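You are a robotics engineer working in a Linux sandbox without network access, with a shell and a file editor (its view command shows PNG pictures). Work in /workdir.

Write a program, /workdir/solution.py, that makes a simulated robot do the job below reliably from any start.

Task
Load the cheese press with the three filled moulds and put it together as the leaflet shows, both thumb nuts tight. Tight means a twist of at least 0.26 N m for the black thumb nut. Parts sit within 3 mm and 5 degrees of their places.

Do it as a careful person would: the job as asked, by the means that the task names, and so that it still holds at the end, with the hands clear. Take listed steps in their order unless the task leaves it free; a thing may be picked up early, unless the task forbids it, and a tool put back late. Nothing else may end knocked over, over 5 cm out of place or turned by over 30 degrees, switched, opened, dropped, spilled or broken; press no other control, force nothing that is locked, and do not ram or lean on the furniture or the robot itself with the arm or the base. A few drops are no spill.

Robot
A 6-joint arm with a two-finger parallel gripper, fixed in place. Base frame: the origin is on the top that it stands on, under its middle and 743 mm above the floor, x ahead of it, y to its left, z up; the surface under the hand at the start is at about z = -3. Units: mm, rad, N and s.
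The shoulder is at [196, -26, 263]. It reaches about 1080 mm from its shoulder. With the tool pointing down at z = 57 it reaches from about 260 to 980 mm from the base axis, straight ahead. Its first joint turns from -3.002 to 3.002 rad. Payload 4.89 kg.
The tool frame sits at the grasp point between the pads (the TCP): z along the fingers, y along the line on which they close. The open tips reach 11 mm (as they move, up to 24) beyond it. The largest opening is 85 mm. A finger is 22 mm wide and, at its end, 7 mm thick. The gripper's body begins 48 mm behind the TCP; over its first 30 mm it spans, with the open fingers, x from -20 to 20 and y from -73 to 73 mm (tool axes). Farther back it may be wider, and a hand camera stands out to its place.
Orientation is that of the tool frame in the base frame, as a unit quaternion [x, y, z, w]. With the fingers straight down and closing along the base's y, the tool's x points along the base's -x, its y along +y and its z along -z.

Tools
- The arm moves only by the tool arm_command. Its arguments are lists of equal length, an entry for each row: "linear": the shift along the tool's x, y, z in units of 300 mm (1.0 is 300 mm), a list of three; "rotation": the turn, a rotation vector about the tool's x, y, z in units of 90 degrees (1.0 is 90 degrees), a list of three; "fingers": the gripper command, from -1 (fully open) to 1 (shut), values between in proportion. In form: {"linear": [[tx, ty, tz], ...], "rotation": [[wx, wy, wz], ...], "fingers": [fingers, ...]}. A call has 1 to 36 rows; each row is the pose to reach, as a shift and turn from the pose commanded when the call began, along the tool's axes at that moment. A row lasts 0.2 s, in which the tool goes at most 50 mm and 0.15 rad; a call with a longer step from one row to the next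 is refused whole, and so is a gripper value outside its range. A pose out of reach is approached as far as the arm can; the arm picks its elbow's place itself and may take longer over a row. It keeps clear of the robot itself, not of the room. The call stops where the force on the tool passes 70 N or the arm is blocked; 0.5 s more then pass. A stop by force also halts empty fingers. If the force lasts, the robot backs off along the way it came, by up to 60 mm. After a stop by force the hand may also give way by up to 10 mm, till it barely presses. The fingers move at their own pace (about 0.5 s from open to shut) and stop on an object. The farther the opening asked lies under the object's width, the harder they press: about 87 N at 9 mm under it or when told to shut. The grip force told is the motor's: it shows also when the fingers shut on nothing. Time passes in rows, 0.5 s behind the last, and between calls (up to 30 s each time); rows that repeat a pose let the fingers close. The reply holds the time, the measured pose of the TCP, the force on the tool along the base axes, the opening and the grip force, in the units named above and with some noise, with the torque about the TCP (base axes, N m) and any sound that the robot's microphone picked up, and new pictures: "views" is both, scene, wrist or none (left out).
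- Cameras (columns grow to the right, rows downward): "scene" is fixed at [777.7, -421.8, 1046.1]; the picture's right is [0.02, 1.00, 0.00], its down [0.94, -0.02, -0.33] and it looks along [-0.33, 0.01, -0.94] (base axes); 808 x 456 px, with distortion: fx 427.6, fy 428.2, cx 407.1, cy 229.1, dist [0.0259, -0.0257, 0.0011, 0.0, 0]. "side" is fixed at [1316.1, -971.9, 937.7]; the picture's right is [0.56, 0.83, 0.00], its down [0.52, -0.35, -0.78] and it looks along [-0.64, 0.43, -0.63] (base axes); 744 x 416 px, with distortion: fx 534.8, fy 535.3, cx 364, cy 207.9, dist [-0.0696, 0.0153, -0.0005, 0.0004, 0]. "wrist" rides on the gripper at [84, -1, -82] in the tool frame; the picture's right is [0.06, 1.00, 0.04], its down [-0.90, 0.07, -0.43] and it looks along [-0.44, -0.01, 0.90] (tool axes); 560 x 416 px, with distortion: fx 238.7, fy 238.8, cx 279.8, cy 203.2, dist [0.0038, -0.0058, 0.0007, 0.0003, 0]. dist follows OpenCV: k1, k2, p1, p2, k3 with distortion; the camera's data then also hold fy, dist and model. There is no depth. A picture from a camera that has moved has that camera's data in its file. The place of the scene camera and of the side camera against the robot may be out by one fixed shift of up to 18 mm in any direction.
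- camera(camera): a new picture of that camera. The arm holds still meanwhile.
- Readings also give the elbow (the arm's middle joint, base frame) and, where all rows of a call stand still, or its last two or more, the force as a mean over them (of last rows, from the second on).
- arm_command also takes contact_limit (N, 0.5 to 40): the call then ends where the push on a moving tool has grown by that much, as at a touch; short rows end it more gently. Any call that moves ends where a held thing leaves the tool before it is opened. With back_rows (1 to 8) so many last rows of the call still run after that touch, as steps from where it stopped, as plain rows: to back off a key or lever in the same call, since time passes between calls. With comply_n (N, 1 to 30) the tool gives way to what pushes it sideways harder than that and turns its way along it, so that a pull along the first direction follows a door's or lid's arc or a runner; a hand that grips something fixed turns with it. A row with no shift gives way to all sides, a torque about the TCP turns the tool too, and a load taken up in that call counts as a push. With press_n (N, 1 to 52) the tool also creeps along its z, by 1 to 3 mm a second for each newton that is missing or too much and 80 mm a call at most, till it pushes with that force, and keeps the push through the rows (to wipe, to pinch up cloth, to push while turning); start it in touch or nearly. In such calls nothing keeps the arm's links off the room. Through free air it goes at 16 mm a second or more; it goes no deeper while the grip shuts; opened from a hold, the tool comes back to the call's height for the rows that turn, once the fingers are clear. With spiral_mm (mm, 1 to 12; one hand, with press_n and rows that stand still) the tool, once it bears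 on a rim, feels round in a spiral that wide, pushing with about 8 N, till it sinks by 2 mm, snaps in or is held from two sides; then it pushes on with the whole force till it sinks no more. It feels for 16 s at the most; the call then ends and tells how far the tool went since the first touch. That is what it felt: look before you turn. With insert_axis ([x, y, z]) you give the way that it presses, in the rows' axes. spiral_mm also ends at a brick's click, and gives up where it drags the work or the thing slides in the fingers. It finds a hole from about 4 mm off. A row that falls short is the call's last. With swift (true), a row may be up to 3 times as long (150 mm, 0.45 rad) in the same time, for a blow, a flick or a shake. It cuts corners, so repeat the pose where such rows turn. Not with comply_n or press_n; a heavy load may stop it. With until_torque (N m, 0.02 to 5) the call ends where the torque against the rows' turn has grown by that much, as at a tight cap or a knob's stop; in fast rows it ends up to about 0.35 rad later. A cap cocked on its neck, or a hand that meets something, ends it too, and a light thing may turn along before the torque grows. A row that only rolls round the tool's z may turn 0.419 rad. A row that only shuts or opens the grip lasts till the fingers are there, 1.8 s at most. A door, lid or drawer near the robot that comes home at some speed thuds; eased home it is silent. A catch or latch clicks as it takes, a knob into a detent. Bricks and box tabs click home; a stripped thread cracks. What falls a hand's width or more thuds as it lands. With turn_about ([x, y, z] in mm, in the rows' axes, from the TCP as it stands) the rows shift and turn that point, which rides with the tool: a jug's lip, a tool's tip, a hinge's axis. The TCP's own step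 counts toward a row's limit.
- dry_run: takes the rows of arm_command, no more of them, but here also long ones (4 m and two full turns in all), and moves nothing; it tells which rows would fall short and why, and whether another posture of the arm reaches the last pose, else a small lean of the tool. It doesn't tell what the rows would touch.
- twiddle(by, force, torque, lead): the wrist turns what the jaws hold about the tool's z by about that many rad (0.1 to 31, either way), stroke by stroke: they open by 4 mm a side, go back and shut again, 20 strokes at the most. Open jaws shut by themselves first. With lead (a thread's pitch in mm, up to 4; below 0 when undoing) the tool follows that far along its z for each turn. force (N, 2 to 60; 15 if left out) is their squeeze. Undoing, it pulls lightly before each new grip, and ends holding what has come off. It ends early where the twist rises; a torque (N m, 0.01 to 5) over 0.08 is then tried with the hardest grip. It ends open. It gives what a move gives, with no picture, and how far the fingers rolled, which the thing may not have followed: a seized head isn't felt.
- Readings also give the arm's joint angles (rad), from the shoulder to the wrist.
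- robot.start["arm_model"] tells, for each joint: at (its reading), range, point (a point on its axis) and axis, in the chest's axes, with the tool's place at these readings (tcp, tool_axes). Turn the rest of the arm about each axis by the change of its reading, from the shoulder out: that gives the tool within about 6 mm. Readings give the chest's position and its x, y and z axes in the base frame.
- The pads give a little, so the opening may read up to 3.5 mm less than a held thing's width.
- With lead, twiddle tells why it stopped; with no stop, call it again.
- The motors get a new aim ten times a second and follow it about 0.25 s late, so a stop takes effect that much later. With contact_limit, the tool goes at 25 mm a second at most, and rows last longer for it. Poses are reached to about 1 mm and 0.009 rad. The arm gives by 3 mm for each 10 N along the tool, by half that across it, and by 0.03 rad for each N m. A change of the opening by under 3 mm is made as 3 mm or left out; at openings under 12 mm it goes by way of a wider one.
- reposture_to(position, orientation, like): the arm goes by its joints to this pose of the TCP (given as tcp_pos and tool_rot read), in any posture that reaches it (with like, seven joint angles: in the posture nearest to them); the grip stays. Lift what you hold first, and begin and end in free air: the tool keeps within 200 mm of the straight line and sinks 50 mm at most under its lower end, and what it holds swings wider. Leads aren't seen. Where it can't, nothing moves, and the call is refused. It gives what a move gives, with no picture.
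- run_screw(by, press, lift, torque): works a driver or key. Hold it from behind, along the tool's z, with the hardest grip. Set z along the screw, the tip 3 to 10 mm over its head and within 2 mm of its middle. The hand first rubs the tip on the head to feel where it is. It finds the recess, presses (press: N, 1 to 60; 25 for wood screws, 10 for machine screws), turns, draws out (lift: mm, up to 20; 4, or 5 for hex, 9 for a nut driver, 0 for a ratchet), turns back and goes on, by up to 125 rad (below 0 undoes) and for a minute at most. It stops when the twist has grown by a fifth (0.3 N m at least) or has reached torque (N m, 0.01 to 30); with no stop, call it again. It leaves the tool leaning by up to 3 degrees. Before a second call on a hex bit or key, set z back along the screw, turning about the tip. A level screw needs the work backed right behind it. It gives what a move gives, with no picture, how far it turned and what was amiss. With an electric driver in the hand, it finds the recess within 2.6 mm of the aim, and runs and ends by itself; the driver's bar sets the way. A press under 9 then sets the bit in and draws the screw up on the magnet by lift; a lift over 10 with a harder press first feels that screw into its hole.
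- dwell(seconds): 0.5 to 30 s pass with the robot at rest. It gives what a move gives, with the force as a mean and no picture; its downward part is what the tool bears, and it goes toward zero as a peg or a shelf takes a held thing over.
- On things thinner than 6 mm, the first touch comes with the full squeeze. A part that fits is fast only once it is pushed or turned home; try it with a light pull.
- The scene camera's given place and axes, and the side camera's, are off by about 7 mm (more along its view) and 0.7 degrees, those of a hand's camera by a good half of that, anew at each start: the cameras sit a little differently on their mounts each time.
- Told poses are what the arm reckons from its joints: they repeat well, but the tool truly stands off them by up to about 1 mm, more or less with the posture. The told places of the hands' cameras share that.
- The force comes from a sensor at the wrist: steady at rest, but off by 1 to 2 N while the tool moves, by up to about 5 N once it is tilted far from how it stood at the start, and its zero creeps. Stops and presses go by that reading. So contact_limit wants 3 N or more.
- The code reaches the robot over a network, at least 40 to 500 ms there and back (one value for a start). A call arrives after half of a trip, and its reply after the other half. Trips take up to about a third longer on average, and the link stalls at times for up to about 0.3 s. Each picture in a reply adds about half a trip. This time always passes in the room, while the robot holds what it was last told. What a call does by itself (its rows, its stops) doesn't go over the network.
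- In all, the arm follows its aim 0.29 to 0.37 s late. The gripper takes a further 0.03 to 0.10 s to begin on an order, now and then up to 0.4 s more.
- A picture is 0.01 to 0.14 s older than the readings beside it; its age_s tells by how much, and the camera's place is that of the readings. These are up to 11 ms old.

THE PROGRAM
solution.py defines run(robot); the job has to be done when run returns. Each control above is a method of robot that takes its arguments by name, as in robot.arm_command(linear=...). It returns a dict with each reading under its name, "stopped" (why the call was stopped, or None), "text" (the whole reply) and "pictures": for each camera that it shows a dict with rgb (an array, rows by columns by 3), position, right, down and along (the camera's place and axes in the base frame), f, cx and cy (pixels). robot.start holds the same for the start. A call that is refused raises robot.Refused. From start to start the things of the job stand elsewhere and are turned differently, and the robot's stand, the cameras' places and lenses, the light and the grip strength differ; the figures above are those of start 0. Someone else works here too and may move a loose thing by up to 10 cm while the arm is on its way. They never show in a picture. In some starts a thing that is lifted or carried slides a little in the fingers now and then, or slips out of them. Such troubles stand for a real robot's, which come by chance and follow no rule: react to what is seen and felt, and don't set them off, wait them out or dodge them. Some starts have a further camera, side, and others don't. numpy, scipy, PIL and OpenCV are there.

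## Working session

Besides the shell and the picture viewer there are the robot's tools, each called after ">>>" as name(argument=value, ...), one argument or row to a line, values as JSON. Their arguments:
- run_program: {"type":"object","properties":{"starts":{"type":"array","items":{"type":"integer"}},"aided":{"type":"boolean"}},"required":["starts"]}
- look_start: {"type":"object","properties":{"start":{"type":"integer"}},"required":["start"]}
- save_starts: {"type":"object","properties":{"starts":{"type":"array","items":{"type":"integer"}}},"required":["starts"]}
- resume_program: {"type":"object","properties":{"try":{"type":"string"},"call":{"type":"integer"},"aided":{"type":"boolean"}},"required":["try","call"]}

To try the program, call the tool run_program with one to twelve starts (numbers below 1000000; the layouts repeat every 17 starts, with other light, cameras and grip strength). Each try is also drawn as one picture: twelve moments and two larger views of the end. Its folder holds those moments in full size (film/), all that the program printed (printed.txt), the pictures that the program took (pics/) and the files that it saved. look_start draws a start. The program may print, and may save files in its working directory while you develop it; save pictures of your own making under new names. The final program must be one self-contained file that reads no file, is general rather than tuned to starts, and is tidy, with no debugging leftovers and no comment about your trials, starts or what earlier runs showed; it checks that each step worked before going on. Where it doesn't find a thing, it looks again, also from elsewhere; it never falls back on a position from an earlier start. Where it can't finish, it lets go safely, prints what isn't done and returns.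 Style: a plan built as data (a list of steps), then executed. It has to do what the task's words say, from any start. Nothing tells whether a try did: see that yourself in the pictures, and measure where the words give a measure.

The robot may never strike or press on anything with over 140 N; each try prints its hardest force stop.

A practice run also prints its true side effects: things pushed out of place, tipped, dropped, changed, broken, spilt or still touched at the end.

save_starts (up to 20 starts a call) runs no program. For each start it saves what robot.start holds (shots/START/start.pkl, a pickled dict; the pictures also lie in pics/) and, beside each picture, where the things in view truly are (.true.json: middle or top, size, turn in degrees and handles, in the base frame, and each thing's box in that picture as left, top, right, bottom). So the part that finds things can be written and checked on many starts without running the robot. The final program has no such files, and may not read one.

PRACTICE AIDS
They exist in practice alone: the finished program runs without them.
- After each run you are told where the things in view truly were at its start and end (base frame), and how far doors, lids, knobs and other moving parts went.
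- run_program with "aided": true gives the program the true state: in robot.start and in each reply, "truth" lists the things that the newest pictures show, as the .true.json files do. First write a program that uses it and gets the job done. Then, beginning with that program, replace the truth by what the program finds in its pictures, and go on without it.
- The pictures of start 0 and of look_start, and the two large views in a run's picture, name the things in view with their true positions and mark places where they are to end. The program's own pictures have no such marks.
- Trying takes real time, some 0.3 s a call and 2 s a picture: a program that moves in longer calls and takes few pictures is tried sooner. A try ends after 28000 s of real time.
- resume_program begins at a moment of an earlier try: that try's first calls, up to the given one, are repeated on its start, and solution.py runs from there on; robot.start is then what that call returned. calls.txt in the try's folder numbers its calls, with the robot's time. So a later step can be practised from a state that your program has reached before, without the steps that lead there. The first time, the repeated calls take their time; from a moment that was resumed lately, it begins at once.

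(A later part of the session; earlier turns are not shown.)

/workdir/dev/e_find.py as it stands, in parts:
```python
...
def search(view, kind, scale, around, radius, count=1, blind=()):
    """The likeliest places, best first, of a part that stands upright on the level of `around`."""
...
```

```bash
cd /workdir && sed -n 1,30p dev/g_job.py; sed -n 57,67p dev/g_job.py; sed -n 290,299p dev/g_job.py; sed -n 340,361p dev/g_job.py; sed -n 490,636p dev/g_job.py
```

```text
# -------------------------------------------------------------------------------------- the job

# x: the place along the base; entry, seat: the heights of a part's underside where it meets its guide and at rest.
Step = namedtuple("Step", "action kind x entry seat", defaults=(None, 0.0, 0.0, 0.0))
RECESS, CURD, KNOBS, THREAD = 18.0, 62.5, 100.5, 160.5
LEAD, NUT_CAP = 1.25 / (2 * np.pi), 26.15
SNUG, TIGHT, FIRM, FULL = 0.15, 0.26, 0.4, 0.55  # twists in N m; TIGHT is the least that the task allows
HARDEST_SQUEEZE = 10.0
LEANS = (-62, 35)

PLAN = (
    [Step("find_press"), Step("find_parts"), Step("fit", BLOCK, 0.0, 15.5, PLATE)]
    + [Step("fit", MOULD, PITCH * k, PLATE + BLOCK.height, RECESS) for k in (0, -1, 1)]
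    + [Step("fit", FOLLOWER, PITCH * k, RECESS + MOULD.height, CURD) for k in (0, -1, 1)]
    + [Step("fit", WOOD, 0.0, POST_TOP + 1, KNOBS)]
    + [Step("fit", SPRING, POST_X * k, POST_TOP + 1, KNOBS + WOOD.height) for k in SIGNS]
    + [Step("fit", STEEL, 0.0, POST_TOP + 1, KNOBS + WOOD.height + SPRING.height)]
    + [Step("feel_stack")]
    + [Step("mount", NUT, POST_X * k, POST_TOP + 1, THREAD) for k in SIGNS]
    + [Step("tighten", NUT, POST_X * k) for k in (1, -1, 1, -1)]
    + [Step("stand_back")]
)

# depth: how far the finger tips go down beside the part; slack: by how much they may fall short of that.
Hold = namedtuple("Hold", "price T width depth slack")
Grip = namedtuple("Grip", Hold._fields + ("opening", "close", "far"))


def has_fallen(thing):
class Job(Cell):
    """The actions of the plan."""

    def __init__(self, robot):
        super().__init__(robot, [step.kind for step in PLAN if step.action in ("fit", "mount")])
        self.held_seen = self.source = self.grip = self.stack_top = None
        self.misses = []
        self.nut_squeeze, self.nut_force = NUT.squeeze, 38.0

    # Taking a part

        self.held = self.held.moved(seen.T @ inverse(self.held_seen.T) @ self.held.T)
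        self.held_seen = seen
        return False

    def let_go(self):
        arm = self.arm
        arm.rest(opening=min(arm.opening + 10, WIDE))
        self.held = None
        arm.shift(-45 * arm.T[:3, 2], step=15.0)


    def holds_part(self):
        return self.held and self.arm.grips(self.grip.width)

    def leave(self):
        """Opens the hand, and notes where to look for the part that was in it."""
        if self.held:
            self.stray = apply(self.arm.T, self.held.middle)
        self.let_go()

    def clear(self):
        """Ends whatever went wrong with the hand open and lifted."""
        for _ in range(2):
            if self.holds_part():
                with contextlib.suppress(Trouble):
                    return self.set_down()
        if self.holds_part():
            self.arm.shift(-HIGH * UP, step=3.0, contact_limit=5)
        self.leave()

    # Seating it

    # The thumb nuts

    def feel_stack(self):
        """Touches the steel bar, which the nuts have to come down to."""
        top = self.fitted[STEEL, 0].point(STEEL.height * UP)
        self.stack_top = self.feel_top(top)
        if abs(self.stack_top - top[2]) > 6:
            raise Trouble("the parts do not stack up to their height", 0.5)

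    def start_thread(self):
        """Turns the nut onto its post. True if it then withstands a light pull."""
        arm = self.arm
        axis = (arm.T @ self.held.T)[:3, 3]
        turns = np.linspace(0, min(self.linkage.roll_limit - 0.3 - arm.roll, 5.0), 37)[1:]
        helix = [upright(axis - (0.8 + LEAD * turn) * UP, -turn) @ pose(-axis) @ arm.aim for turn in turns]
        arm.follow(helix, until_torque=0.3)
        height = arm.T[2, 3]
        for _ in range(12):
            arm.follow([shifted(arm.aim, 1.5 * UP)] * 3)
            if arm.T[2, 3] > height + 2.5:
                break
            if arm.force[2] < -3.2:
                return arm.shift(-2 * UP)
        return False

    def follow_nut(self, step, turn=0.0):
        """The closed fingers tell how a nut is turned, and where it is along the line on which they close."""
        nut, T = self.fitted[NUT, step.x], self.arm.T
        across = T[:3, 1] * (1, 1, 0)
        at = nut.at + across * (across @ (T[:3, 3] - nut.at)) - LEAD * nut.scale * turn * UP
        self.fitted[NUT, step.x] = nut.moved(upright(at, yaw_of(T)))

    def wound_back(self, nut):
        """The tool pose on a nut's flats that leaves the wrist the longest stroke."""
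        T = hand(nut.point((NUT.tips - 2) * UP) + finger_reach(NUT.grip * nut.scale) * UP, yaw_of(nut.T))
        back = self.linkage.solve(T, 0)[0] + self.linkage.roll_limit - 0.05
        return T @ upright((0, 0, 0), -(back // NUT.period) * NUT.period)

    def grip_nut(self, step):
        """Takes a nut on its post anew, with a moderate grip."""
        arm, width = self.arm, NUT.grip * self.base.scale
        T = self.wound_back(self.fitted[NUT, step.x])
        if norm((T - arm.T)[:3, 3]) > 20:
            for _ in range(3):
                self.travel(shifted(T, 45 * UP), width + 12)
                if self.check_base(self.look(), [(step.x, 0, 0)]):
                    break
                T = self.wound_back(self.fitted[NUT, step.x])
            else:
                raise Trouble("the press does not keep still")
            if not arm.move(T, step=5.0, contact_limit=8):
                self.let_go()
                self.refind_base()
                raise Trouble("the fingers do not get around a thumb nut")
        else:
            arm.rest(1, opening=width + 12)
            back = self.linkage.solve(T, 0)[0] - arm.roll
            arm.move(T @ upright((0, 0, 0), -back))
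            arm.twist(back)
        arm.rest(1, opening=width - self.nut_squeeze)
        if not arm.grips(width):
            raise Trouble("the fingers did not close on a thumb nut")
        self.nut_squeeze = np.clip(self.nut_squeeze * self.nut_force / arm.reply["gripper_force"], 2, HARDEST_SQUEEZE)
        self.follow_nut(step)

    def screw(self, step, length):
        """Runs a nut down by the length, in strokes. False if it came to bear before."""
        arm, angle = self.arm, length / LEAD / self.base.scale
        while angle > 0.3:
            self.grip_nut(step)
            before = arm.roll
            stroke = min(angle, self.linkage.roll_limit - 0.05 - before)
            free = arm.twist(stroke, advance=LEAD * stroke, until_torque=SNUG)
            self.follow_nut(step, arm.roll - before)
            if not free:
                return False
            angle -= stroke
        return True

    def run_down(self, step):
        """Runs a nut down to just over the steel bar: one nut alone would tip the bars."""
        for spare in (3.0, 0.6, 0.6, 0.6):
            free = self.screw(step, self.fitted[NUT, step.x].at[2] - self.stack_top - spare)
            self.let_go()
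            nut = self.fitted[NUT, step.x]
            cap = nut.point(NUT_CAP * UP)
            nut = self.fitted[NUT, step.x] = nut.moved(shifted(nut.T, (self.feel_top(cap) - cap[2]) * UP))
            if nut.at[2] - self.stack_top < (1.1 if free else 4):
                return
        raise Trouble("a thumb nut does not run down its post", 0.5)

    def mount(self, step):
        """Starts a nut on its post and runs it down."""
        nut = self.bring(step)
        height = min(nut.at[2], self.in_place(step).at[2])
        self.fitted[NUT, step.x] = nut.moved(upright(np.r_[nut.at[:2], height], yaw_of(self.arm.T)))
        try:
            self.run_down(step)
        except Trouble:
            self.stray = self.fitted.pop((NUT, step.x)).at
            raise

    def press_yaw(self):
        """How far the press is turned from where it was; half a turn back if it does not show there."""
        seen = self.see_base([self.look()], self.base, (6, 4, 3, 2, 2))
        return wrap(yaw_of(seen.T) - yaw_of(self.base.T)) if seen.score > 0.25 else -np.pi

    def tighten(self, step):
        """Turns a nut on in small steps until it resists with the full twist, pressing down to keep the press still.

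        Where the press turns along or the fingers slip round the nut, less will do as long as it is over TIGHT.
        """
        arm = self.arm
        twists, yaws, push, stroke_end = [0.0], [], 4.0, -np.inf
        peak = turn_since_peak = 0.0
        for count in range(450):
            angle = 0.02 if max(twists[-3:]) > 1.3 * SNUG or count < 3 else 0.06 if max(twists[-2:]) > 0.08 else 0.15
            if arm.roll + angle > stroke_end:
                self.grip_nut(step)
                arm.shift(-push * UP)
                stroke_end, yaws = self.linkage.roll_limit, []
            arm.twist(angle, advance=LEAD * angle)
            if not arm.grips(NUT.grip * self.base.scale):
                raise Trouble("the fingers came off a thumb nut")
            self.follow_nut(step, angle)
            twists.append(arm.moment[2])
            twist = np.mean(twists[-3:])
            if count % 4 == 0 and max(twists[-4:]) > SNUG:
                yaws.append(self.press_yaw())
            press_turns = len(yaws) > 1 and max(yaws) - yaws[-1] > 0.03
            if twist > (FIRM if press_turns else FULL) or twists[-1] > 1.5 * FULL:
                return self.let_go()
            if press_turns:
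                if push > 10:
                    raise Trouble("the press turns along with a thumb nut", 0.5)
                arm.shift(-4 * UP)
                push, yaws = push + 4, []
            peak, turn_since_peak = (twist, 0.0) if twist > peak + 0.02 else (peak, turn_since_peak + angle)
            if turn_since_peak > 1.8 and peak > SNUG:
                if peak > (FIRM if self.nut_squeeze < HARDEST_SQUEEZE else 1.1 * TIGHT):
                    return self.let_go()
                self.nut_force *= 1.3
                self.nut_squeeze = min(1.3 * self.nut_squeeze, HARDEST_SQUEEZE)
                stroke_end, turn_since_peak = -np.inf, 0.0
        raise Trouble("a thumb nut does not get tight", 0.5)

    # Any step
```

```bash
cd /workdir && cat dev/debug.py; grep -n "def " dev/f_cell.py; grep -n "def \|^class " dev/b_*.py; ls dev
```

```text
# ---- development wrapper
import pickle as _pk, time as _tm, sys as _sys, traceback as _tb
np.set_printoptions(suppress=True, linewidth=200, precision=2)
_LOG=[]; _N=[0]; _F=open('dbg.txt','w'); _T=[0]
def _p(*a): print(f'[{_N[0]} {_T[0]:.0f}s]',*a,file=_F,flush=True)
def _d(t): return f"{t.kind.name} {t.at.round(1)} yaw {np.degrees(yaw_of(t.T)):.1f} tilt {np.degrees(tilt_of(t.T)):.1f} sc {t.score:.2f}" if t else None
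def _rel(a,b):
    m=a.point((0,0,a.kind.height/2))-b.point((0,0,b.kind.height/2)); return f"d {m.round(2)} r {np.degrees(turn_of(a.T@inverse(b.T))).round(2)} sc {a.score:.2f}"
class _Spy:
    def __init__(s,r): s.r=r; s.start=r.start; s.Refused=r.Refused; s.drop=None
    def dropper(s,k):
        pts=np.vstack([[0,0,0],k['linear']])*300; d=np.cumsum(norm(np.diff(pts,axis=0)))
        if 'contact_limit' in k or 'press_n' in k: s.drop=None; return s.r.arm_command(**k)
        if d[-1]<s.drop: s.drop-=d[-1]; return s.r.arm_command(**k)
        i=int(np.argmax(d>=s.drop)); m=min(i+3,len(d)); f=k['fingers'][0]; s.drop=None; i=min(i+1,m-1)
        s.r.arm_command(linear=k['linear'][:m],rotation=k['rotation'][:m],fingers=[f]*i+[max(f-.9,-1)]*(m-i))
        r=s.r.arm_command(linear=[[0,0,0]],rotation=[[0,0,0]],fingers=[f]); r['stopped']='INJECTED: the held thing left the tool'; return r
    def __getattr__(s,n):
        def call(**k):
            _N[0]+=1; r=s.dropper(k) if n=='arm_command' and s.drop else getattr(s.r,n)(**k); _T[0]=r.get('time',_T[0])
            if n!='camera':
                known=('stopped','mean force','time','tcp_pos','tool_rot','wrist_force','moment','opening','gripper_force','joint','elbow','chest')
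                extra=[l for l in r['text'].split('\n') if not l.startswith(known)]
                _p('   .',n if n!='arm_command' else len(k['linear']),{a:b for a,b in k.items() if a not in('linear','rotation','fingers','insert_axis')} or '',r['tcp_pos'],'roll',r['joint angles'][6],'F',r['wrist_force'],'M',r['moment'],'o',r['opening'],r['gripper_force'],('STOP '+str(r['stopped']).split('; the commanded')[0]) if r['stopped'] else '',extra or '')
            if 'truth' in r: s.truth=r['truth']
            s.last=r
            return r
        return call
def _wrap(cls,name,after):
    f=getattr(cls,name,None)
    if f is None: return
    def g(self,*a,**k):
        pre=dict(vars(self))
        try: r=f(self,*a,**k)
        except Trouble as e: _p('TROUBLE in',name,e); raise
        after(self,pre,r,*a); return r
    setattr(cls,name,g)
_WORD={NUT:'nut',SPRING:'spring',FOLLOWER:'follower',MOULD:'mould',STEEL:'steel top',WOOD:'wooden',BLOCK:'block'}
def _tr(s,th):
    t=min((t for t in s.robot.last.get('truth') or [] if _WORD[th.kind] in t['name']),key=lambda t:norm(th.middle-t['centre']),default=None)
    return f"TRUE off {(th.middle-t['centre']).round(1)} {[(k,v) for k,v in t.items() if 'tilt' in k]}" if t else ''
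def _pack(t): return t and (t.kind.name,t.T,t.scale,t.score)
def _look(s,pre,v,*a):
    _LOG.append(dict(n=_N[0],tag=_sys._getframe(2).f_code.co_name,pictures=s.robot.last['pictures'],tool=v.tool,T=v.T,opening=v.opening,cast=v.cast,truth=s.robot.last.get('truth'),base=_pack(s.base),leaflet=_pack(s.leaflet),held=_pack(s.held),loose=[_pack(t) for t in s.loose],fitted=[_pack(t) for t in s.fitted.values()]))
_wrap(Cell,'look',_look); _wrap(Cell,'overview',_look)
_wrap(Cell,'calibrate',lambda s,p,r,*a:_p('calib',round(r,2),_d(s.base),round(s.base.scale*290,1),s.mount_error[:3,3],np.degrees(turn_of(s.mount_error))))
_wrap(Cell,'find_parts',lambda s,p,r,*a:_p('leaflet',_d(s.leaflet),'\n   '+'\n   '.join(map(_d,s.loose))))
_wrap(Cell,'scan',lambda s,p,r,*a:_p('scan +',[_d(t) for t in s.loose if t not in p['loose']],'-',[_d(t) for t in p['loose'] if all(norm(t.at-u.at)>20 for u in s.loose)]))
_wrap(Cell,'inspect',lambda s,p,r,*a:_p('inspect',_sys._getframe(2).f_code.co_name,_d(a[0]),'->',_d(r),_tr(s,r or a[0])))
_wrap(Cell,'suspects',lambda s,p,r,*a:_p('suspects',a[1],[(t.middle.round().tolist(),round(float(t.score),2)) for t in sorted(r,key=lambda t:-t.score)[:5]]))
_wrap(Job,'sits',lambda s,p,r,*a:_p('  sits',r,_rel(a[0],s.in_place(a[1]))) if norm(a[0].at-s.in_place(a[1]).at)<30 else 0)
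_wrap(Job,'set_down',lambda s,p,r,*a:_p('set_down',_d(s.loose[-1])))
_wrap(Job,'plan_rest',lambda s,p,r,*a:_p('  rest',r[:3,3],'lean',round(np.degrees(-np.arcsin(r[2,0])))))
_wrap(Job,'press_yaw',lambda s,p,r,*a:_p('  press yaw',np.degrees(r).round(2),round(_SB[-1],2)))
_wrap(Job,'approach',lambda s,p,r,*a:_p('approach',_d(r)))
_wrap(Job,'plan_grip',lambda s,p,r,*a:_p('  grip',a[0].kind.name,round(r[0],1),'lean',round(np.degrees(-np.arcsin(r.T[2,0]))),'w',round(r.width),'open',round(r.opening),'depth',round(r.depth),'slack',round(r.slack,1)))
_wrap(Job,'take',lambda s,p,r,*a:_p('held',_d(s.held),'seen',_rel(s.held_seen,s.held)))
_wrap(Job,'sink',lambda s,p,r,*a:_p('lowered',round(r,1),a[0].kind.name,s.base.local((s.arm.T@s.held.T)[:3,3])-(a[0].x,0,a[0].seat),'F',s.arm.force))
_wrap(Job,'feel_in',lambda s,p,r,*a:_p('  spiral ->',round(s.felt(),1)))
_wrap(Job,'feel_plate',lambda s,p,r,*a:_p('plate',s.plate,'seen',s.base.point(PLATE*UP)[2]))
_wrap(Job,'shows_well',lambda s,p,r,*a:_p('  shows',_sys._getframe(2).f_code.co_name,a[0].kind.name,round(r,2)))
_wrap(Job,'check_hold',lambda s,p,r,*a:_p('  hold',r,'' if r else 'SLIDE '+_rel(s.held,p['held'])))
_wrap(Job,'check_base',lambda s,p,r,*a:_p('  base',r,_rel(_SS[-2],p['base']),[round(x,2) for x in _SB[-2:]]))
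_SB=[]; _SS=[]
_wrap(Job,'see_base',lambda s,p,r,*a:(_SB.append(float(r.score)),_SS.append(r)))
_wrap(Job,'start_thread',lambda s,p,r,*a:_p('thread',r,s.arm.force))
for _n in ('screw','run_down','level','tighten'): _wrap(Job,_n,lambda s,p,r,*a,_n=_n:_p(_n,r,{k[1]:round(float(v.at[2]-s.stack_top),2) for k,v in s.fitted.items() if k[0] is NUT}))
_wrap(Job,'feel_top',lambda s,p,r,*a:_p('felt top',round(r,2),'off',round(r-a[0][2],2)))
_wrap(Job,'topple',lambda s,p,r,*a:_p('toppled'))
_wrap(Job,'refind_base',lambda s,p,r,*a:_p('refind',_sys._getframe(2).f_code.co_name,r,_rel(max(_SS[-5:],key=lambda t:t.score),p['base'])))
for _n in ('fit','seat','reach_for','mount','grip_nut','find_press','travel','line_up'): _wrap(Job,_n,lambda *a:0)
_ex=Job.execute
def _execute(s,step):
    _p('=== STEP',describe(step),step.x,'real',round(_tm.time()-_T0)); _pk.dump(_LOG,open('log.pkl','wb')) if 0 else 0
    return _ex(s,step)
Job.execute=_execute
_T0=_tm.time()
_run=run
def run(robot):
    t0=_tm.time()
    try: _run(_Spy(robot))
    except Exception: _p(_tb.format_exc()); print(_tb.format_exc()[-400:])
    finally:
        _p('real',round(_tm.time()-t0),'cpu',round(_tm.process_time())); _pk.dump(_LOG,open('log.pkl','wb'))
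12:    def __init__(self, robot, wanted):
25:    def look(self):
34:    def overview(self):
40:    def missing(self, kind):
43:    def fixtures(self):
46:    def is_loose(self, thing):
50:    def is_odd(self, thing):
54:    def all_of(self, kind):
57:    def renew(self, kind, things):
60:    def bare_spots(self, view):
77:    def survey(self, view):
84:    def scan(self, view, around, radius):
105:    def in_view(self, thing, view):
109:    def inspect(self, guess):
122:    def suspects(self, kind, spot, turn):
136:    def hunt(self, kind):
145:        def is_new(thing):
163:    def obstacles(self, but=None):
167:    def gaps(self, T, opening, points):
179:    def arm_cost(self, T, points):
189:    def roll_to(self, T):
193:    def route_cost(self, stops, opening, points):
210:    def raised(self, T, height):
216:    def travel(self, goal, opening=None):
232:    def reachable(self, T):
237:    def view_from(self, poses):
246:    def view_round(self, at):
258:    def spot_base(self, view, around, radius):
263:    def view_press(self, stands):
268:    def calibrate(self, views, reaches):
272:        def varied(x):
278:        def place(x, view):
288:    def sight_press(self):
302:    def find_press(self):
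323:    def feel_top(self, at):
337:    def feel_plate(self):
344:    def move_base(self, T):
351:    def see_base(self, views, guess, reaches):
355:    def refind_base(self):
369:    def check_base(self, view, spots):
382:    def stand_back(self):
394:    def find_parts(self):
4:class Linkage:
7:    def __init__(self, start):
20:    def solve(self, T, spare=8.0):
46:    def reaches(self, T, spare=8.0):
50:    def line(self, A, B, step):
70:def line_distance(points, a, b):
75:class Arm:
81:    def __init__(self, robot):
87:    def note(self, reply, aim=None):
106:    def follow(self, poses, opening=None, **options):
130:    def move(self, *goals, step=40.0, **options):
139:    def shift(self, by, step=40.0, **options):
143:    def twist(self, angle, step=0.4, advance=0.0, **options):
147:    def rest(self, rows=2, **options):
150:    def grips(self, width):
154:    def hides(self, eye, points, T=None):
a_head.py
b_arm.py
c_shapes.py
d_see.py
debug.py
e1.py
e2.py
e_find.py
exp1.py
exp2.py
exp3.py
exp_head.py
f_cell.py
g_job.py
load.py
mini.py
```

```bash
cd /workdir; ./build.sh && sed -n 344,393p dev/f_cell.py; sed -n 75,153p dev/b_arm.py
```

```text
    def move_base(self, T):
        turn = yaw_of(T) - yaw_of(self.base.T)
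        self.base = self.base.moved(upright(T[:3, 3], yaw_of(T)))
        for (kind, x), thing in self.fitted.items():
            at = np.r_[self.base.point((x, 0, 0))[:2], thing.at[2]]
            self.fitted[kind, x] = thing.moved(upright(at, yaw_of(thing.T) + turn))

    def see_base(self, views, guess, reaches):
        held = [self.held.moved(view.tool @ self.held.T) for view in views if self.held]
        return refine(guess, views, 6, 0.01, 0.05, reaches=reaches, others=list(self.fitted.values()) + held)

    def refind_base(self):
        """Looks for the press anew, from all sides. True if it has not moved."""
        views = self.view_press([(*70 * heading(np.radians(yaw))[:2], 250, yaw, 0) for yaw in (0, 90, 180, 270)])
        guesses = [thing for view in views for thing in search(view, BASE, self.base.scale, self.base.at, 150)]
        seen = best_of(self.see_base(views, guess, (8, 6, 4, 3, 2, 2)) for guess in [self.base] + guesses if views)
        if not seen or seen.score < 0.3:
            raise Trouble("the press is not to be found any more")
        old = yaw_of(self.base.T)
        seen = seen.moved(upright(seen.at, old + wrap(yaw_of(seen.T) - old, np.pi)))
        still = norm(seen.point(POSTS) - self.base.point(POSTS)).max() < 0.8
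        if not still:
            self.move_base(seen.T)
        return still

    def check_base(self, view, spots):
        """Follows a shift of the press. True if the spots on it are where they were thought to be."""
        seen = self.see_base([view], self.base, (3, 2, 2))
        wider = self.see_base([view], self.base, (9, 6, 4, 3, 2, 2))
        seen = wider if wider.score > seen.score + 0.05 else seen
        if seen.score > 0.3 and norm(seen.point(spots) - self.base.point(spots)).max() < 2.2:
            return True
        stand, opening = self.arm.aim, self.arm.opening
        still = self.refind_base()
        if still:
            self.travel(stand, opening)
        return still

    def stand_back(self):
        """Takes the arm to where it covers least of the table for the fixed camera."""
        eye = np.array(self.robot.start["pictures"]["scene"]["position"])
        table = grid(self.base.at, 480, 40).reshape(-1, 3)
        out = (self.base.at - self.linkage.origin)[:2]
        table = table[(norm(table - self.base.at) < 480) & ((table - self.base.at)[:, :2] @ unit(out) > -250)]
        points, options = self.obstacles(), []
        for angle in np.arctan2(out[1], out[0]) + np.radians(np.arange(-30, 61, 15)):
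            T = hand(self.linkage.origin * (1, 1, 0) + 400 * heading(angle) + HIGH * UP, angle + np.pi)
            options.append((100 * self.arm.hides(eye, table, T).mean() + self.arm_cost(T, points), T))
        self.travel(min(options, key=lambda option: option[0])[1], WIDE)

class Arm:
    """Moves the tool and keeps the latest readings.

    T is the measured pose. Rows count from the commanded pose, which no reading tells: aim is its estimate.
    """

    def __init__(self, robot):
        self.robot = robot
        self.linkage = Linkage(robot.start)
        self.fingers = -1.0
        self.note(robot.start)

    def note(self, reply, aim=None):
        self.reply = reply
        self.T = pose(reply["tcp_pos"], Rotation.from_quat(reply["tool_rot"]).as_rotvec())
        self.force = np.array(reply.get("mean force", reply["wrist_force"]), float)
        self.moment = np.array(reply["moment"], float)
        self.opening, self.roll = reply["opening"], reply["joint angles"][6]
        noise = np.repeat([0.35 + 0.15 * norm(self.force), 0.003 + 0.02 * norm(self.moment)], 3)
        slopes = np.eye(6)
        slopes[:3, 3:] = np.cross(np.eye(3), self.T[:3, 3]).T
        slopes /= noise[:, None]
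        if aim is None or norm((self.T - aim)[:3, 3]) > 4 + 0.4 * norm(self.force):
            self.aim, self.certainty = self.T, slopes.T @ slopes
        elif norm((aim - self.aim)[:3, 3]) > 10:
            self.certainty = 0.85 * self.certainty + slopes.T @ slopes
            miss = np.r_[(self.T - aim)[:3, 3], turn_of(self.T @ inverse(aim))] / noise
            self.aim = pose(*np.linalg.solve(self.certainty, slopes.T @ miss).reshape(2, 3)) @ aim
        else:
            self.aim = aim

    def follow(self, poses, opening=None, **options):
        """Runs through the poses, a row each. False if it was stopped or fell short."""
        if opening is not None:
            self.fingers = float(np.clip(1 - opening / 42.5, -1, 1))
        for first in range(0, len(poses), 36):
            rows = [inverse(poses[first - 1] if first else self.aim) @ T for T in poses[first:first + 36]]
            turns = []
            for row in rows:
                turn = turn_of(row)
                other = turn - 2 * np.pi * unit(turn)
                turns.append(other if turns and norm(other - turns[-1]) < norm(turn - turns[-1]) else turn)
            try:
                reply = self.robot.arm_command(linear=[(row[:3, 3] / 300).tolist() for row in rows],
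                                               rotation=[(turn / (np.pi / 2)).tolist() for turn in turns],
                                               fingers=[self.fingers] * len(rows), **options)
            except self.robot.Refused as refusal:
                raise Trouble(f"a move was refused ({refusal})") from refusal
            goal = self.aim @ pose(rows[-1][:3, 3], turns[-1])
            pressed = "press_n" in options
            self.note(reply, None if reply["stopped"] or pressed else goal)
            if reply["stopped"] or (norm((goal - self.T)[:3, 3]) > 15 and not pressed):
                return False
        return True

    def move(self, *goals, step=40.0, **options):
        poses = [self.aim]
        for goal in goals:
            leg = self.linkage.line(poses[-1], goal, step)
            if leg is None:
                raise OutOfReach("a pose is out of reach")
            poses += leg
        return self.follow(poses[1:] + poses[-1:], **options)

    def shift(self, by, step=40.0, **options):
        count = int(np.ceil(max(norm(np.asarray(by, float)) / step, 1)))
        return self.follow([shifted(self.aim, np.multiply(by, k / count)) for k in range(1, count + 1)], **options)

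    def twist(self, angle, step=0.4, advance=0.0, **options):
        shares = np.linspace(0, 1, 2 + int(abs(angle) / step))[1:]
        return self.follow([self.aim @ upright((0, 0, share * advance), share * angle) for share in shares], **options)

    def rest(self, rows=2, **options):
        return self.follow([self.aim] * rows, **options)

    def grips(self, width):
        """Whether the fingers press on something of that width."""
        return -4.5 < self.opening - width < 3.5 and self.reply["gripper_force"] > 5
```

>>> run_program(
  starts=[74],
  aided=true,
)

```text
start 74: the program ran to its end; ended at 1576 s after 899 calls; force stops 0; side effects: none; picture: runs/026_start74/film.png
truly, at the start (base frame, mm): cheese press base middle [479.0, -541.0, 68.0], turned 107.0 degrees; filled cheese mould middle [556.0, -851.0, 19.0], turned -15.0 degrees; blue follower middle [398.0, -886.0, 12.0], turned -176.0 degrees; filled cheese mould middle [367.0, -838.0, 23.0], turned 42.0 degrees; blue follower middle [453.0, -839.0, 12.0], turned 62.0 degrees; filled cheese mould middle [384.0, -761.0, 23.0], turned -20.0 degrees; blue follower middle [495.0, -785.0, 12.0], turned 67.0 degrees; wooden press bar middle [470.0, -270.0, 15.0], turned 167.0 degrees; steel top bar middle [487.0, -211.0, 10.0], turned 176.0 degrees; white drip block middle [471.0, -341.0, 6.0], turned -7.0 degrees; red spring middle [403.0, -31.0, 5.0], turned -113.0 degrees; red spring middle [416.0, -141.0, 13.0], turned -38.0 degrees; black thumb nut middle [510.0, -67.0, 3.0], turned 94.0 degrees; black thumb nut middle [601.0, -145.0, 10.0], turned 33.0 degrees; cheese press leaflet middle [179.0, -501.0, 119.0], turned 88.0 degrees; press parts board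 middle [483.0, -249.0, 0.0], turned 83.0 degrees
truly, at the end (base frame, mm): cheese press base middle [427.0, -522.0, 68.0], turned 10.0 degrees; filled cheese mould middle [490.0, -511.0, 36.0], turned 35.0 degrees; blue follower middle [489.0, -511.0, 67.0], turned -166.0 degrees; filled cheese mould middle [427.0, -522.0, 36.0], turned -57.0 degrees; blue follower middle [364.0, -534.0, 67.0], turned -48.0 degrees; filled cheese mould middle [364.0, -534.0, 36.0], turned 131.0 degrees; blue follower middle [427.0, -522.0, 67.0], turned -23.0 degrees; wooden press bar middle [427.0, -522.0, 93.0], turned 10.0 degrees; steel top bar middle [427.0, -522.0, 133.0], turned 10.0 degrees; white drip block middle [427.0, -523.0, 8.0], turned 10.0 degrees; red spring middle [541.0, -501.0, 115.0], turned 118.0 degrees; red spring middle [313.0, -543.0, 116.0], turned -67.0 degrees; black thumb nut middle [541.0, -501.0, 148.0], turned 160.0 degrees; black thumb nut middle [313.0, -543.0, 149.0], turned 68.0 degrees; cheese press leaflet middle [174.0, -500.0, 119.0], turned 88.0 degrees
The press is loaded and put together, and both thumb nuts are tight.
```

```bash
cd /workdir && python3 - <<'E'
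import re
L=open('runs/026_start74/dbg.txt').read().split('\n')
i0=[i for i,l in enumerate(L) if 'STEP tighten' in l][0]
out=[]
for l in L[i0:]:
    m=re.match(r'\[(\d+) \d+s\]    \. (\d+) (.*?)\[(.*?)\] roll (\S+) F \[(.*?)\] M \[(.*?)\] o (\S+) (\S+)',l)
    if m:
        F=[float(x) for x in m[6].split(',')]; M=[float(x) for x in m[7].split(',')]
        out.append(f"{M[2]*100:.0f}"); last=(m[1],m[4],m[5],F,m[8],m[9])
    else:
        if out: print('   ',' '.join(out),'|',last[0],'F',last[3],'g',last[5],end='  '); out=[]
        print(re.sub(r'^\[\d+ \d+s\]','',l)[:130])
E
```

```text
 === STEP tighten thumb nut 122.0 real 1127
    0 | 392 F [-1.1, -0.5, 0.1] g 0.1     base True d [-0.21 -0.66  0.  ] r [0.   0.   0.23] sc 0.66 [0.66, 0.65]
    0 2 0 3 3 2 4 4 2 3 3 2 2 3 3 3 3 3 3 4 3 4 3 4 2 3 3 3 3 3 3 2 4 3 4 3 3 6 4 4 7 -1 -1 -2 -3 -2 7 7 8 6 10 9 11 9 9 10 10 11 10 11 14 13 13 12 13 14 17 14 16 | 462 F [-3.6, 1.7, 7.4] g 37.1     press yaw -0.14 0.71
    16 18 17 18 | 467 F [-3.6, 1.3, 7.2] g 36.8     press yaw -0.19 0.74
    19 20 18 20 | 472 F [-3.7, 1.7, 6.9] g 36.8     press yaw -0.04 0.81
    16 20 22 16 | 477 F [-3.7, 1.7, 7.6] g 36.3     press yaw -0.13 0.82
    21 19 21 25 | 482 F [-3.3, 1.4, 6.5] g 36.8     press yaw -0.12 0.8
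    13 24 21 25 | 487 F [-3.4, 1.8, 7.3] g 36.9     press yaw -0.23 0.82
    23 24 26 23 | 492 F [-2.0, 3.9, 7.8] g 36.7     press yaw -0.29 0.84
    21 24 22 24 | 497 F [-2.3, 3.7, 7.0] g 36.8     press yaw -0.41 0.87
    24 27 23 29 | 502 F [0.6, 2.6, 6.3] g 37.0     press yaw -0.44 0.86
    25 27 25 28 | 507 F [0.6, 2.6, 6.9] g 37.0     press yaw -0.5 0.86
    29 29 28 27 | 512 F [0.1, 3.0, 6.6] g 36.6     press yaw -0.54 0.87
    28 29 27 25 | 517 F [-0.2, 3.0, 6.9] g 36.4     press yaw -0.7 0.88
    23 33 31 30 | 522 F [1.7, 0.6, 5.4] g 37.0     press yaw -0.7 0.88
    24 12 22 23 | 527 F [-2.4, -0.1, 7.1] g 36.6     press yaw -0.68 0.87
    24 32 33 30 | 532 F [-0.8, 0.5, 6.4] g 36.8     press yaw -0.69 0.88
    50 28 47 48 | 537 F [-0.7, 0.3, 6.4] g 36.9     press yaw -3.75 0.86
    -1 -3 | 540 F [-1.3, 0.3, 0.3] g 0.0   tighten None {-122.0: 0.6, 122.0: -1.12}
 === STEP tighten thumb nut -122.0 real 1737
    1 0 -2 0 0 0 | 550 F [-2.3, 0.1, 0.2] g 0.1   refind check_base False d [-5.86 -4.25 -0.  ] r [ 0.    0.   -3.64] sc 0.57
   base False d [-5.87 -4.24 -0.  ] r [ 0.    0.   -3.65] sc 0.57 [0.57, 0.57]
    -1 | 552 F [-1.7, 0.2, -0.1] g 0.1     base True d [ 0.04 -0.43  0.  ] r [ 0.    0.   -0.01] sc 0.52 [0.52, 0.52]
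    2 0 0 17 | 557 F [-2.6, 2.5, 8.3] g 36.0     press yaw -0.21 0.52
    17 19 21 19 | 562 F [-2.7, 1.3, 8.4] g 35.6     press yaw -0.19 0.49
    21 20 21 24 | 567 F [-2.7, 1.8, 8.6] g 36.4     press yaw -0.1 0.48
    18 21 22 22 | 572 F [-2.3, 1.3, 8.2] g 36.5     press yaw -0.16 0.51
    23 20 22 24 | 577 F [-3.3, 1.8, 7.3] g 35.6     press yaw -0.21 0.47
    25 26 24 23 | 582 F [-2.8, 1.8, 7.8] g 35.9     press yaw -0.1 0.45
    24 23 26 28 | 587 F [-3.4, 2.3, 8.2] g 35.5     press yaw -0.16 0.43
    22 23 24 25 | 592 F [-0.4, -1.4, 7.7] g 35.8     press yaw -0.16 0.44
    27 29 31 30 | 597 F [-2.2, 0.0, 7.5] g 35.8     press yaw -0.22 0.45
    29 29 29 30 | 602 F [-2.4, 0.1, 7.6] g 34.9     press yaw -0.25 0.49
    30 30 28 29 | 607 F [-3.4, 2.2, 7.0] g 35.7     press yaw -0.32 0.54
    30 28 29 30 | 612 F [-2.0, 2.4, 7.0] g 35.6     press yaw -0.33 0.49
    29 30 30 30 | 617 F [-3.3, 1.5, 7.3] g 35.7     press yaw -0.32 0.49
    31 31 30 33 | 622 F [-3.4, 0.9, 7.1] g 35.6     press yaw -0.56 0.52
    31 31 30 29 | 627 F [-4.4, -0.8, 7.2] g 35.7     press yaw -0.57 0.51
    29 36 33 34 | 632 F [-4.0, -0.6, 7.2] g 35.8     press yaw -0.25 0.56
    38 36 38 38 | 637 F [-4.4, -1.4, 7.2] g 36.1     press yaw -0.22 0.58
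    33 37 41 40 | 642 F [-0.7, -2.9, 6.7] g 35.6     press yaw -0.44 0.6
    33 38 36 43 | 647 F [-4.3, -1.5, 7.2] g 34.9     press yaw -0.49 0.64
    39 42 36 40 | 652 F [-4.9, -2.3, 7.8] g 35.8     press yaw -0.48 0.71
    37 44 38 42 | 657 F [-2.9, 1.3, 7.3] g 35.1     press yaw -0.75 0.64
    37 36 32 34 | 662 F [-2.0, -2.7, 7.3] g 34.9     press yaw -0.94 0.66
    36 39 36 37 | 667 F [-4.1, -0.6, 7.3] g 35.6     press yaw -0.58 0.63
    37 35 33 31 | 672 F [-3.1, -1.9, 5.1] g 35.1     press yaw -2.18 0.41
    24 28 34 36 47 | 678 F [-0.2, 0.7, 13.3] g 35.4     press yaw -4.35 0.58
    37 40 43 45 | 683 F [0.6, -0.1, 12.6] g 35.3     press yaw -3.71 0.51
    29 42 42 46 | 688 F [-0.9, -1.7, 11.9] g 35.5     press yaw -3.0 0.31
    35 34 31 43 | 693 F [-2.2, -0.6, 12.2] g 35.2     press yaw -180.0 0.24
    26 37 35 29 36 | 699 F [-3.2, -1.1, 19.4] g 34.7     press yaw -180.0 0.2
    40 51 47 53 | 704 F [-2.2, -0.3, 15.7] g 34.9     press yaw -180.0 0.22
    43 51 44 37 | 709 F [-4.2, 0.6, 17.0] g 34.8     press yaw -180.0 0.2
    47 51 48 59 | 714 F [-1.5, -1.2, 16.1] g 35.0     press yaw -180.0 0.23
    50 51 38 35 | 719 F [-5.7, 2.8, 18.2] g 34.6     press yaw -0.31 0.33
    38 41 37 47 | 724 F [-2.0, -0.9, 12.6] g 34.6     press yaw -1.72 0.33
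    43 40 36 51 | 729 F [-3.3, -0.1, 13.8] g 35.0     press yaw -3.56 0.3
    1 -3 | 732 F [-1.2, 0.1, 0.0] g 0.1   tighten None {-122.0: 0.07, 122.0: -1.12}
 === STEP tighten thumb nut 122.0 real 2554
    -1 0 0 0 0 | 741 F [-0.9, 0.3, -0.2] g 0.1   refind check_base False d [34.34  3.14 -0.  ] r [  0.     0.   -16.97] sc 0.35
   base False d [34.34  3.14 -0.  ] r [  0.     0.   -16.97] sc 0.35 [0.35, 0.25]
    1 | 743 F [-1.3, -0.5, 0.2] g 0.0     base True d [-0.35  0.03 -0.  ] r [0.   0.   0.12] sc 0.66 [0.66, 0.66]
    3 1 15 25 | 748 F [-2.7, 2.4, 10.9] g 37.6     press yaw -0.76 0.58
    39 26 47 28 | 753 F [-0.9, -0.2, 8.6] g 36.8     press yaw -4.57 0.49
    10 56 57 20 51 | 759 F [1.4, -2.6, 13.4] g 36.8     press yaw -8.24 0.46
    26 38 23 52 | 764 F [1.0, -2.6, 14.0] g 36.5     press yaw -180.0 0.11
    41 44 67 22 58 | 770 F [0.9, 0.1, 23.3] g 37.6     press yaw -180.0 0.1
    69 29 57 39 | 775 F [-1.0, 1.2, 22.7] g 36.9     press yaw -180.0 0.09
    67 48 46 35 | 780 F [-0.8, 0.1, 21.3] g 37.5     press yaw -180.0 0.1
    51 42 67 54 | 785 F [-0.8, -0.8, 18.8] g 37.4     press yaw -180.0 0.09
    22 59 34 60 | 790 F [-1.3, 2.3, 19.3] g 37.5     press yaw -180.0 0.1
    48 29 70 19 | 795 F [-2.1, 0.1, 20.9] g 37.3     press yaw -180.0 0.17
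    58 29 63 30 | 800 F [-0.9, -0.9, 15.6] g 36.9     press yaw -180.0 0.12
    60 30 50 43 | 805 F [-1.7, -0.1, 19.0] g 37.1     press yaw -180.0 0.15
    32 54 24 58 | 810 F [-2.9, -0.3, 17.8] g 37.1     press yaw -180.0 0.1
    53 29 40 51 | 815 F [0.3, -3.6, 14.2] g 36.8     press yaw -180.0 0.11
    49 33 53 43 | 820 F [-2.4, -0.7, 15.4] g 36.4     press yaw -180.0 0.11
    57 29 51 34 | 825 F [-0.6, -1.5, 15.1] g 35.5     press yaw -180.0 0.1
    54 65 57 2 -1 | 831 F [-1.2, -0.2, -0.2] g 0.0   tighten None {-122.0: 0.07, 122.0: -1.36}
 === STEP tighten thumb nut -122.0 real 2928
    -1 0 2 1 1 | 840 F [-2.0, 0.1, -0.7] g 0.0   refind check_base False d [-93.86  56.28  -0.  ] r [  0.     0.   -56.93] sc 0.42
   base False d [-82.07  38.02  -0.  ] r [  0.     0.   -58.51] sc 0.26 [0.26, 0.42]
    3 | 842 F [-1.0, 0.1, -0.1] g 0.0     base True d [-0.18  0.3   0.  ] r [ 0.    0.   -0.09] sc 0.55 [0.55, 0.31]
    3 19 -3 32 | 847 F [-1.2, 1.3, 10.9] g 39.0     press yaw 0.0 0.51
    50 39 35 25 | 852 F [-2.7, 0.4, 11.9] g 39.7     press yaw -2.31 0.48
    18 34 48 38 38 | 858 F [-1.8, -0.8, 14.1] g 39.3     press yaw -4.65 0.48
    41 23 44 47 | 863 F [-3.1, 4.1, 13.9] g 39.4     press yaw -7.05 0.51
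    27 52 46 49 44 | 869 F [-1.2, -0.1, 22.2] g 39.3     press yaw -180.0 0.22
    44 33 49 44 | 874 F [-2.4, 2.8, 25.8] g 38.6     press yaw -180.0 0.18
    47 51 44 26 | 879 F [-0.1, -3.1, 19.5] g 39.3     press yaw -180.0 0.2
    51 53 40 47 | 884 F [-2.4, 4.3, 23.1] g 38.6     press yaw -180.0 0.19
    60 43 48 39 | 889 F [-0.1, 0.2, 22.0] g 39.3     press yaw -180.0 0.17
    49 52 55 58 | 894 F [-2.8, 3.5, 21.4] g 39.4     press yaw -180.0 0.17
    56 1 -1 | 898 F [-1.4, 0.1, -0.2] g 0.0   tighten None {-122.0: -0.07, 122.0: -1.36}
 === STEP stand back 0.0 real 3199
    0 | 899 F [-1.1, -0.1, -0.6] g 0.0   real 3201 cpu 80
```

```bash
cd /workdir && python3 - <<'E'
import re,glob,numpy as np
for d in sorted(glob.glob('runs/02[34]_*')):
    try: T=open(d+'/dbg.txt').read()
    except: continue
    row=[]
    for seg in T.split('=== STEP tighten')[1:]:
        y=np.array([[float(a),float(b)] for a,b in re.findall(r'press yaw (\S+) (\S+)',seg)]).reshape(-1,2)
        M=np.array([float(m.split(',')[2]) for m in re.findall(r' M \[(.*?)\]',seg)])
        pk=np.convolve(M,np.ones(3)/3,'valid').max()
        row.append(f"n{len(y):2d} s{y[:,1].min():.2f} d{(np.maximum.accumulate(y[:,0])-y[:,0]).max():.1f} M{pk:.2f}" if len(y) else f'- M{pk:.2f}')
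    print(d[5:],' | '.join(row))
E
```

```text
023_start42 n77 s0.31 d2.4 M0.48 | n64 s0.31 d2.2 M0.46 | n26 s0.31 d1.7 M0.44 | n25 s0.48 d0.7 M0.44
023_start51 n24 s0.37 d2.8 M0.52 | n10 s0.54 d0.1 M0.56 | n 1 s0.66 d0.0 M0.57 | n 1 s0.66 d0.0 M0.55
023_start52 n17 s0.55 d0.2 M0.56 | n31 s0.37 d0.8 M0.67 | n 1 s0.69 d0.0 M0.65 | n 1 s0.63 d0.0 M0.71
023_start53 n10 s0.40 d1.5 M0.59 | n23 s0.32 d3.7 M0.45 | n 1 s0.61 d0.0 M0.57 | n 1 s0.51 d0.0 M0.54
023_start54 n21 s0.53 d1.0 M0.55 | n18 s0.66 d0.3 M0.56 | n 1 s0.70 d0.0 M0.60 | n 2 s0.65 d0.0 M0.58
023_start55 n21 s0.50 d0.5 M0.61 | n18 s0.44 d1.3 M0.57 | n 1 s0.60 d0.0 M0.58 | n 2 s0.57 d0.0 M0.56
023_start56 n11 s0.60 d0.2 M0.73 | n36 s0.43 d3.2 M0.45 | n 1 s0.63 d0.0 M0.68 | n 6 s0.55 d0.4 M0.56
023_start57 
023_start58 n23 s0.47 d0.6 M0.61 | n 8 s0.52 d0.3 M0.61 | n 1 s0.61 d0.0 M0.67 | n 3 s0.54 d0.3 M0.57
023_start59 n23 s0.43 d2.7 M0.44 | n14 s0.50 d0.5 M0.57 | n 1 s0.61 d0.0 M0.58 | n 3 s0.63 d0.2 M0.58
023_start60 n 9 s0.32 d2.4 M0.57 | n63 s0.35 d4.0 M0.56 | n 1 s0.44 d0.0 M0.56 | n 1 s0.57 d0.0 M0.57
023_start61 n29 s0.53 d0.8 M0.59 | n59 s0.40 d2.9 M0.61 | n 5 s0.63 d0.0 M0.59 | n 1 s0.62 d0.0 M0.61
024_start62 n21 s0.37 d1.1 M0.57 | n11 s0.41 d0.3 M0.57 | n 1 s0.60 d0.0 M0.64 | n 3 s0.55 d0.1 M0.61
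024_start63 n10 s0.49 d0.2 M0.56 | n51 s0.22 d180.6 M0.55 | n 1 s0.52 d0.0 M0.64 | n 9 s0.48 d0.4 M0.56
024_start64 n15 s0.61 d0.3 M0.56 | n48 s0.43 d3.8 M0.55 | n 1 s0.44 d0.0 M0.58 | n 1 s0.58 d0.0 M0.55
024_start65 n12 s0.28 d2.6 M0.48 | n30 s0.43 d0.4 M0.67 | n 1 s0.59 d0.0 M0.61 | n 1 s0.60 d0.0 M0.56
024_start66 n25 s0.43 d0.5 M0.66 | n11 s0.42 d1.2 M0.58 | n 1 s0.47 d0.0 M0.49 | n 3 s0.43 d0.1 M0.58
024_start67 n18 s0.57 d0.4 M0.56 | n12 s0.58 d0.8 M0.57 | n 1 s0.64 d0.0 M0.54 | n 2 s0.58 d0.0 M0.57
024_start68 n25 s0.29 d1.2 M0.61 | n11 s0.62 d0.0 M0.56 | n 1 s0.73 d0.0 M0.58 | n 2 s0.69 d0.1 M0.55
024_start69 n28 s0.44 d0.6 M0.57 | n31 s0.39 d1.0 M0.51 | n 1 s0.63 d0.0 M0.58 | n 3 s0.46 d0.0 M0.56
024_start70 n11 s0.49 d0.4 M0.58 | n43 s0.41 d2.7 M0.57 | n 1 s0.68 d0.0 M0.67 | n 1 s0.63 d0.0 M0.80
024_start71 n25 s0.31 d1.9 M0.53 | n24 s0.47 d1.9 M0.50 | n 1 s0.46 d0.0 M0.60 | n 4 s0.50 d0.1 M0.55
024_start72 n25 s0.32 d1.8 M0.50 | n 8 s0.41 d1.6 M0.57 | n 3 s0.50 d1.6 M0.59 | n 2 s0.51 d1.1 M0.56
024_start73 n 9 s0.82 d0.1 M0.57 | n44 s0.45 d2.3 M0.57 | n 1 s0.68 d0.0 M0.62 | n 1 s0.68 d0.0 M0.56
```

```bash
cd /workdir && python3 - <<'E'
import re,glob,numpy as np
for d in sorted(glob.glob('runs/02[1-4]_*')):
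    try: T=open(d+'/dbg.txt').read()
    except: continue
    for k,seg in enumerate(T.split('=== STEP tighten')[1:]):
        M=[];ys=[];ev=[]
        for l in seg.split('\n'):
            m=re.search(r' M \[(.*?)\]',l)
            if m: M.append(float(m[1].split(',')[2]))
            m=re.search(r'press yaw (\S+) (\S+)',l)
            if m:
                ys.append(float(m[1]))
                if max(ys)-ys[-1]>1.72:
                    ev.append(f"[{ys[-4:]} s{m[2]} pk{np.convolve(M,np.ones(3)/3,'valid').max():.2f} m6 {np.mean(M[-6:]):.2f}]"); ys=[]
        if ev: print(d[5:],k,*ev)
    print('   ',d[5:],re.findall(r'refind check_base False d .*? r \[.*? (\S+) *\]',T[T.find('=== STEP tighten'):])) if 'STEP tighten' in T else 0
E
```

```text
021_start31 1 [[0.33, -0.46, -2.13] s0.62 pk0.54 m6 0.35]
    021_start31 ['0.22', '-1.62', '-2.19', '-0.89']
021_start34 0 [[-0.97, -1.27, -2.81] s0.46 pk0.30 m6 0.26]
    021_start34 ['-6.76', '-2.78', '-2.98', '163.49']
    021_start35 ['0.54']
    022_start31 []
    022_start33 []
022_start34 0 [[0.03, -0.02, 2.03, -0.04] s0.42 pk0.39 m6 0.35] [[-0.21, -0.2, -0.18, -180.0] s0.24 pk0.57 m6 0.53]
    022_start34 []
022_start36 1 [[-0.66, 0.75, 0.44, -1.45] s0.49 pk0.19 m6 0.18] [[-0.4, -0.43, -0.28, -2.21] s0.3 pk0.21 m6 0.16]
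    022_start36 []
    022_start37 []
    022_start39 []
    022_start42 []
022_start47 1 [[0.17, 0.1, 0.11, -2.39] s0.45 pk0.31 m6 0.24]
    022_start47 []
023_start42 0 [[-0.39, -0.37, -0.42, -1.62] s0.32 pk0.48 m6 0.24]
023_start42 1 [[-0.43, -0.46, -0.62, -1.14] s0.51 pk0.46 m6 0.31]
    023_start42 []
023_start51 0 [[1.95, 1.82, 1.75, -0.47] s0.5 pk0.52 m6 0.48]
    023_start51 []
    023_start52 []
023_start53 1 [[0.18, 0.12, 0.1, -2.12] s0.32 pk0.20 m6 0.17]
    023_start53 []
    023_start54 []
    023_start55 []
023_start56 1 [[1.21, 0.2, -0.33, -0.58] s0.64 pk0.31 m6 0.17] [[-0.96, -1.9, -1.84, -2.03] s0.6 pk0.45 m6 0.42]
    023_start56 ['-0.84']
    023_start58 ['-0.48', '-1.3']
023_start59 0 [[-1.01, -0.99, -1.05, -2.64] s0.43 pk0.44 m6 0.41]
    023_start59 ['-0.98']
023_start60 0 [[0.04, -0.2, 1.52, -0.25] s0.33 pk0.40 m6 0.36]
023_start60 1 [[-0.32, -0.38, -0.39, -2.38] s0.51 pk0.25 m6 0.20] [[-1.61, -1.89, -1.96, -2.12] s0.65 pk0.35 m6 0.29]
    023_start60 ['-3.53']
023_start61 1 [[-0.43, -0.39, -0.55, -2.46] s0.4 pk0.30 m6 0.29]
    023_start61 []
    024_start62 []
024_start63 1 [[-0.27, 0.62, -0.86, -180.0] s0.22 pk0.21 m6 0.16] [[-0.07, 0.15, -1.39, -1.71] s0.37 pk0.23 m6 0.21]
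    024_start63 ['-0.06']
024_start64 1 [[-0.01, 0.03, 0.06, -2.65] s0.43 pk0.30 m6 0.25]
    024_start64 []
024_start65 0 [[-1.02, -0.92, -0.79, -2.62] s0.28 pk0.48 m6 0.47]
    024_start65 []
    024_start66 []
    024_start67 []
    024_start68 []
    024_start69 []
024_start70 1 [[-0.16, -0.17, -0.16, -1.58] s0.54 pk0.27 m6 0.23]
    024_start70 []
024_start71 0 [[0.18, 0.33, 0.5, -1.33] s0.41 pk0.24 m6 0.23] [[0.44, -1.45] s0.37 pk0.29 m6 0.29]
024_start71 1 [[0.06, 0.09, 0.82, -1.03] s0.5 pk0.50 m6 0.42]
    024_start71 []
024_start72 0 [[-0.39, -0.6, -0.75, -1.6] s0.72 pk0.50 m6 0.47]
    024_start72 ['-1.29', '-1.38', '-1.65']
024_start73 1 [[-0.17, -0.52, -0.66, -1.03] s0.64 pk0.37 m6 0.34]
    024_start73 []
```

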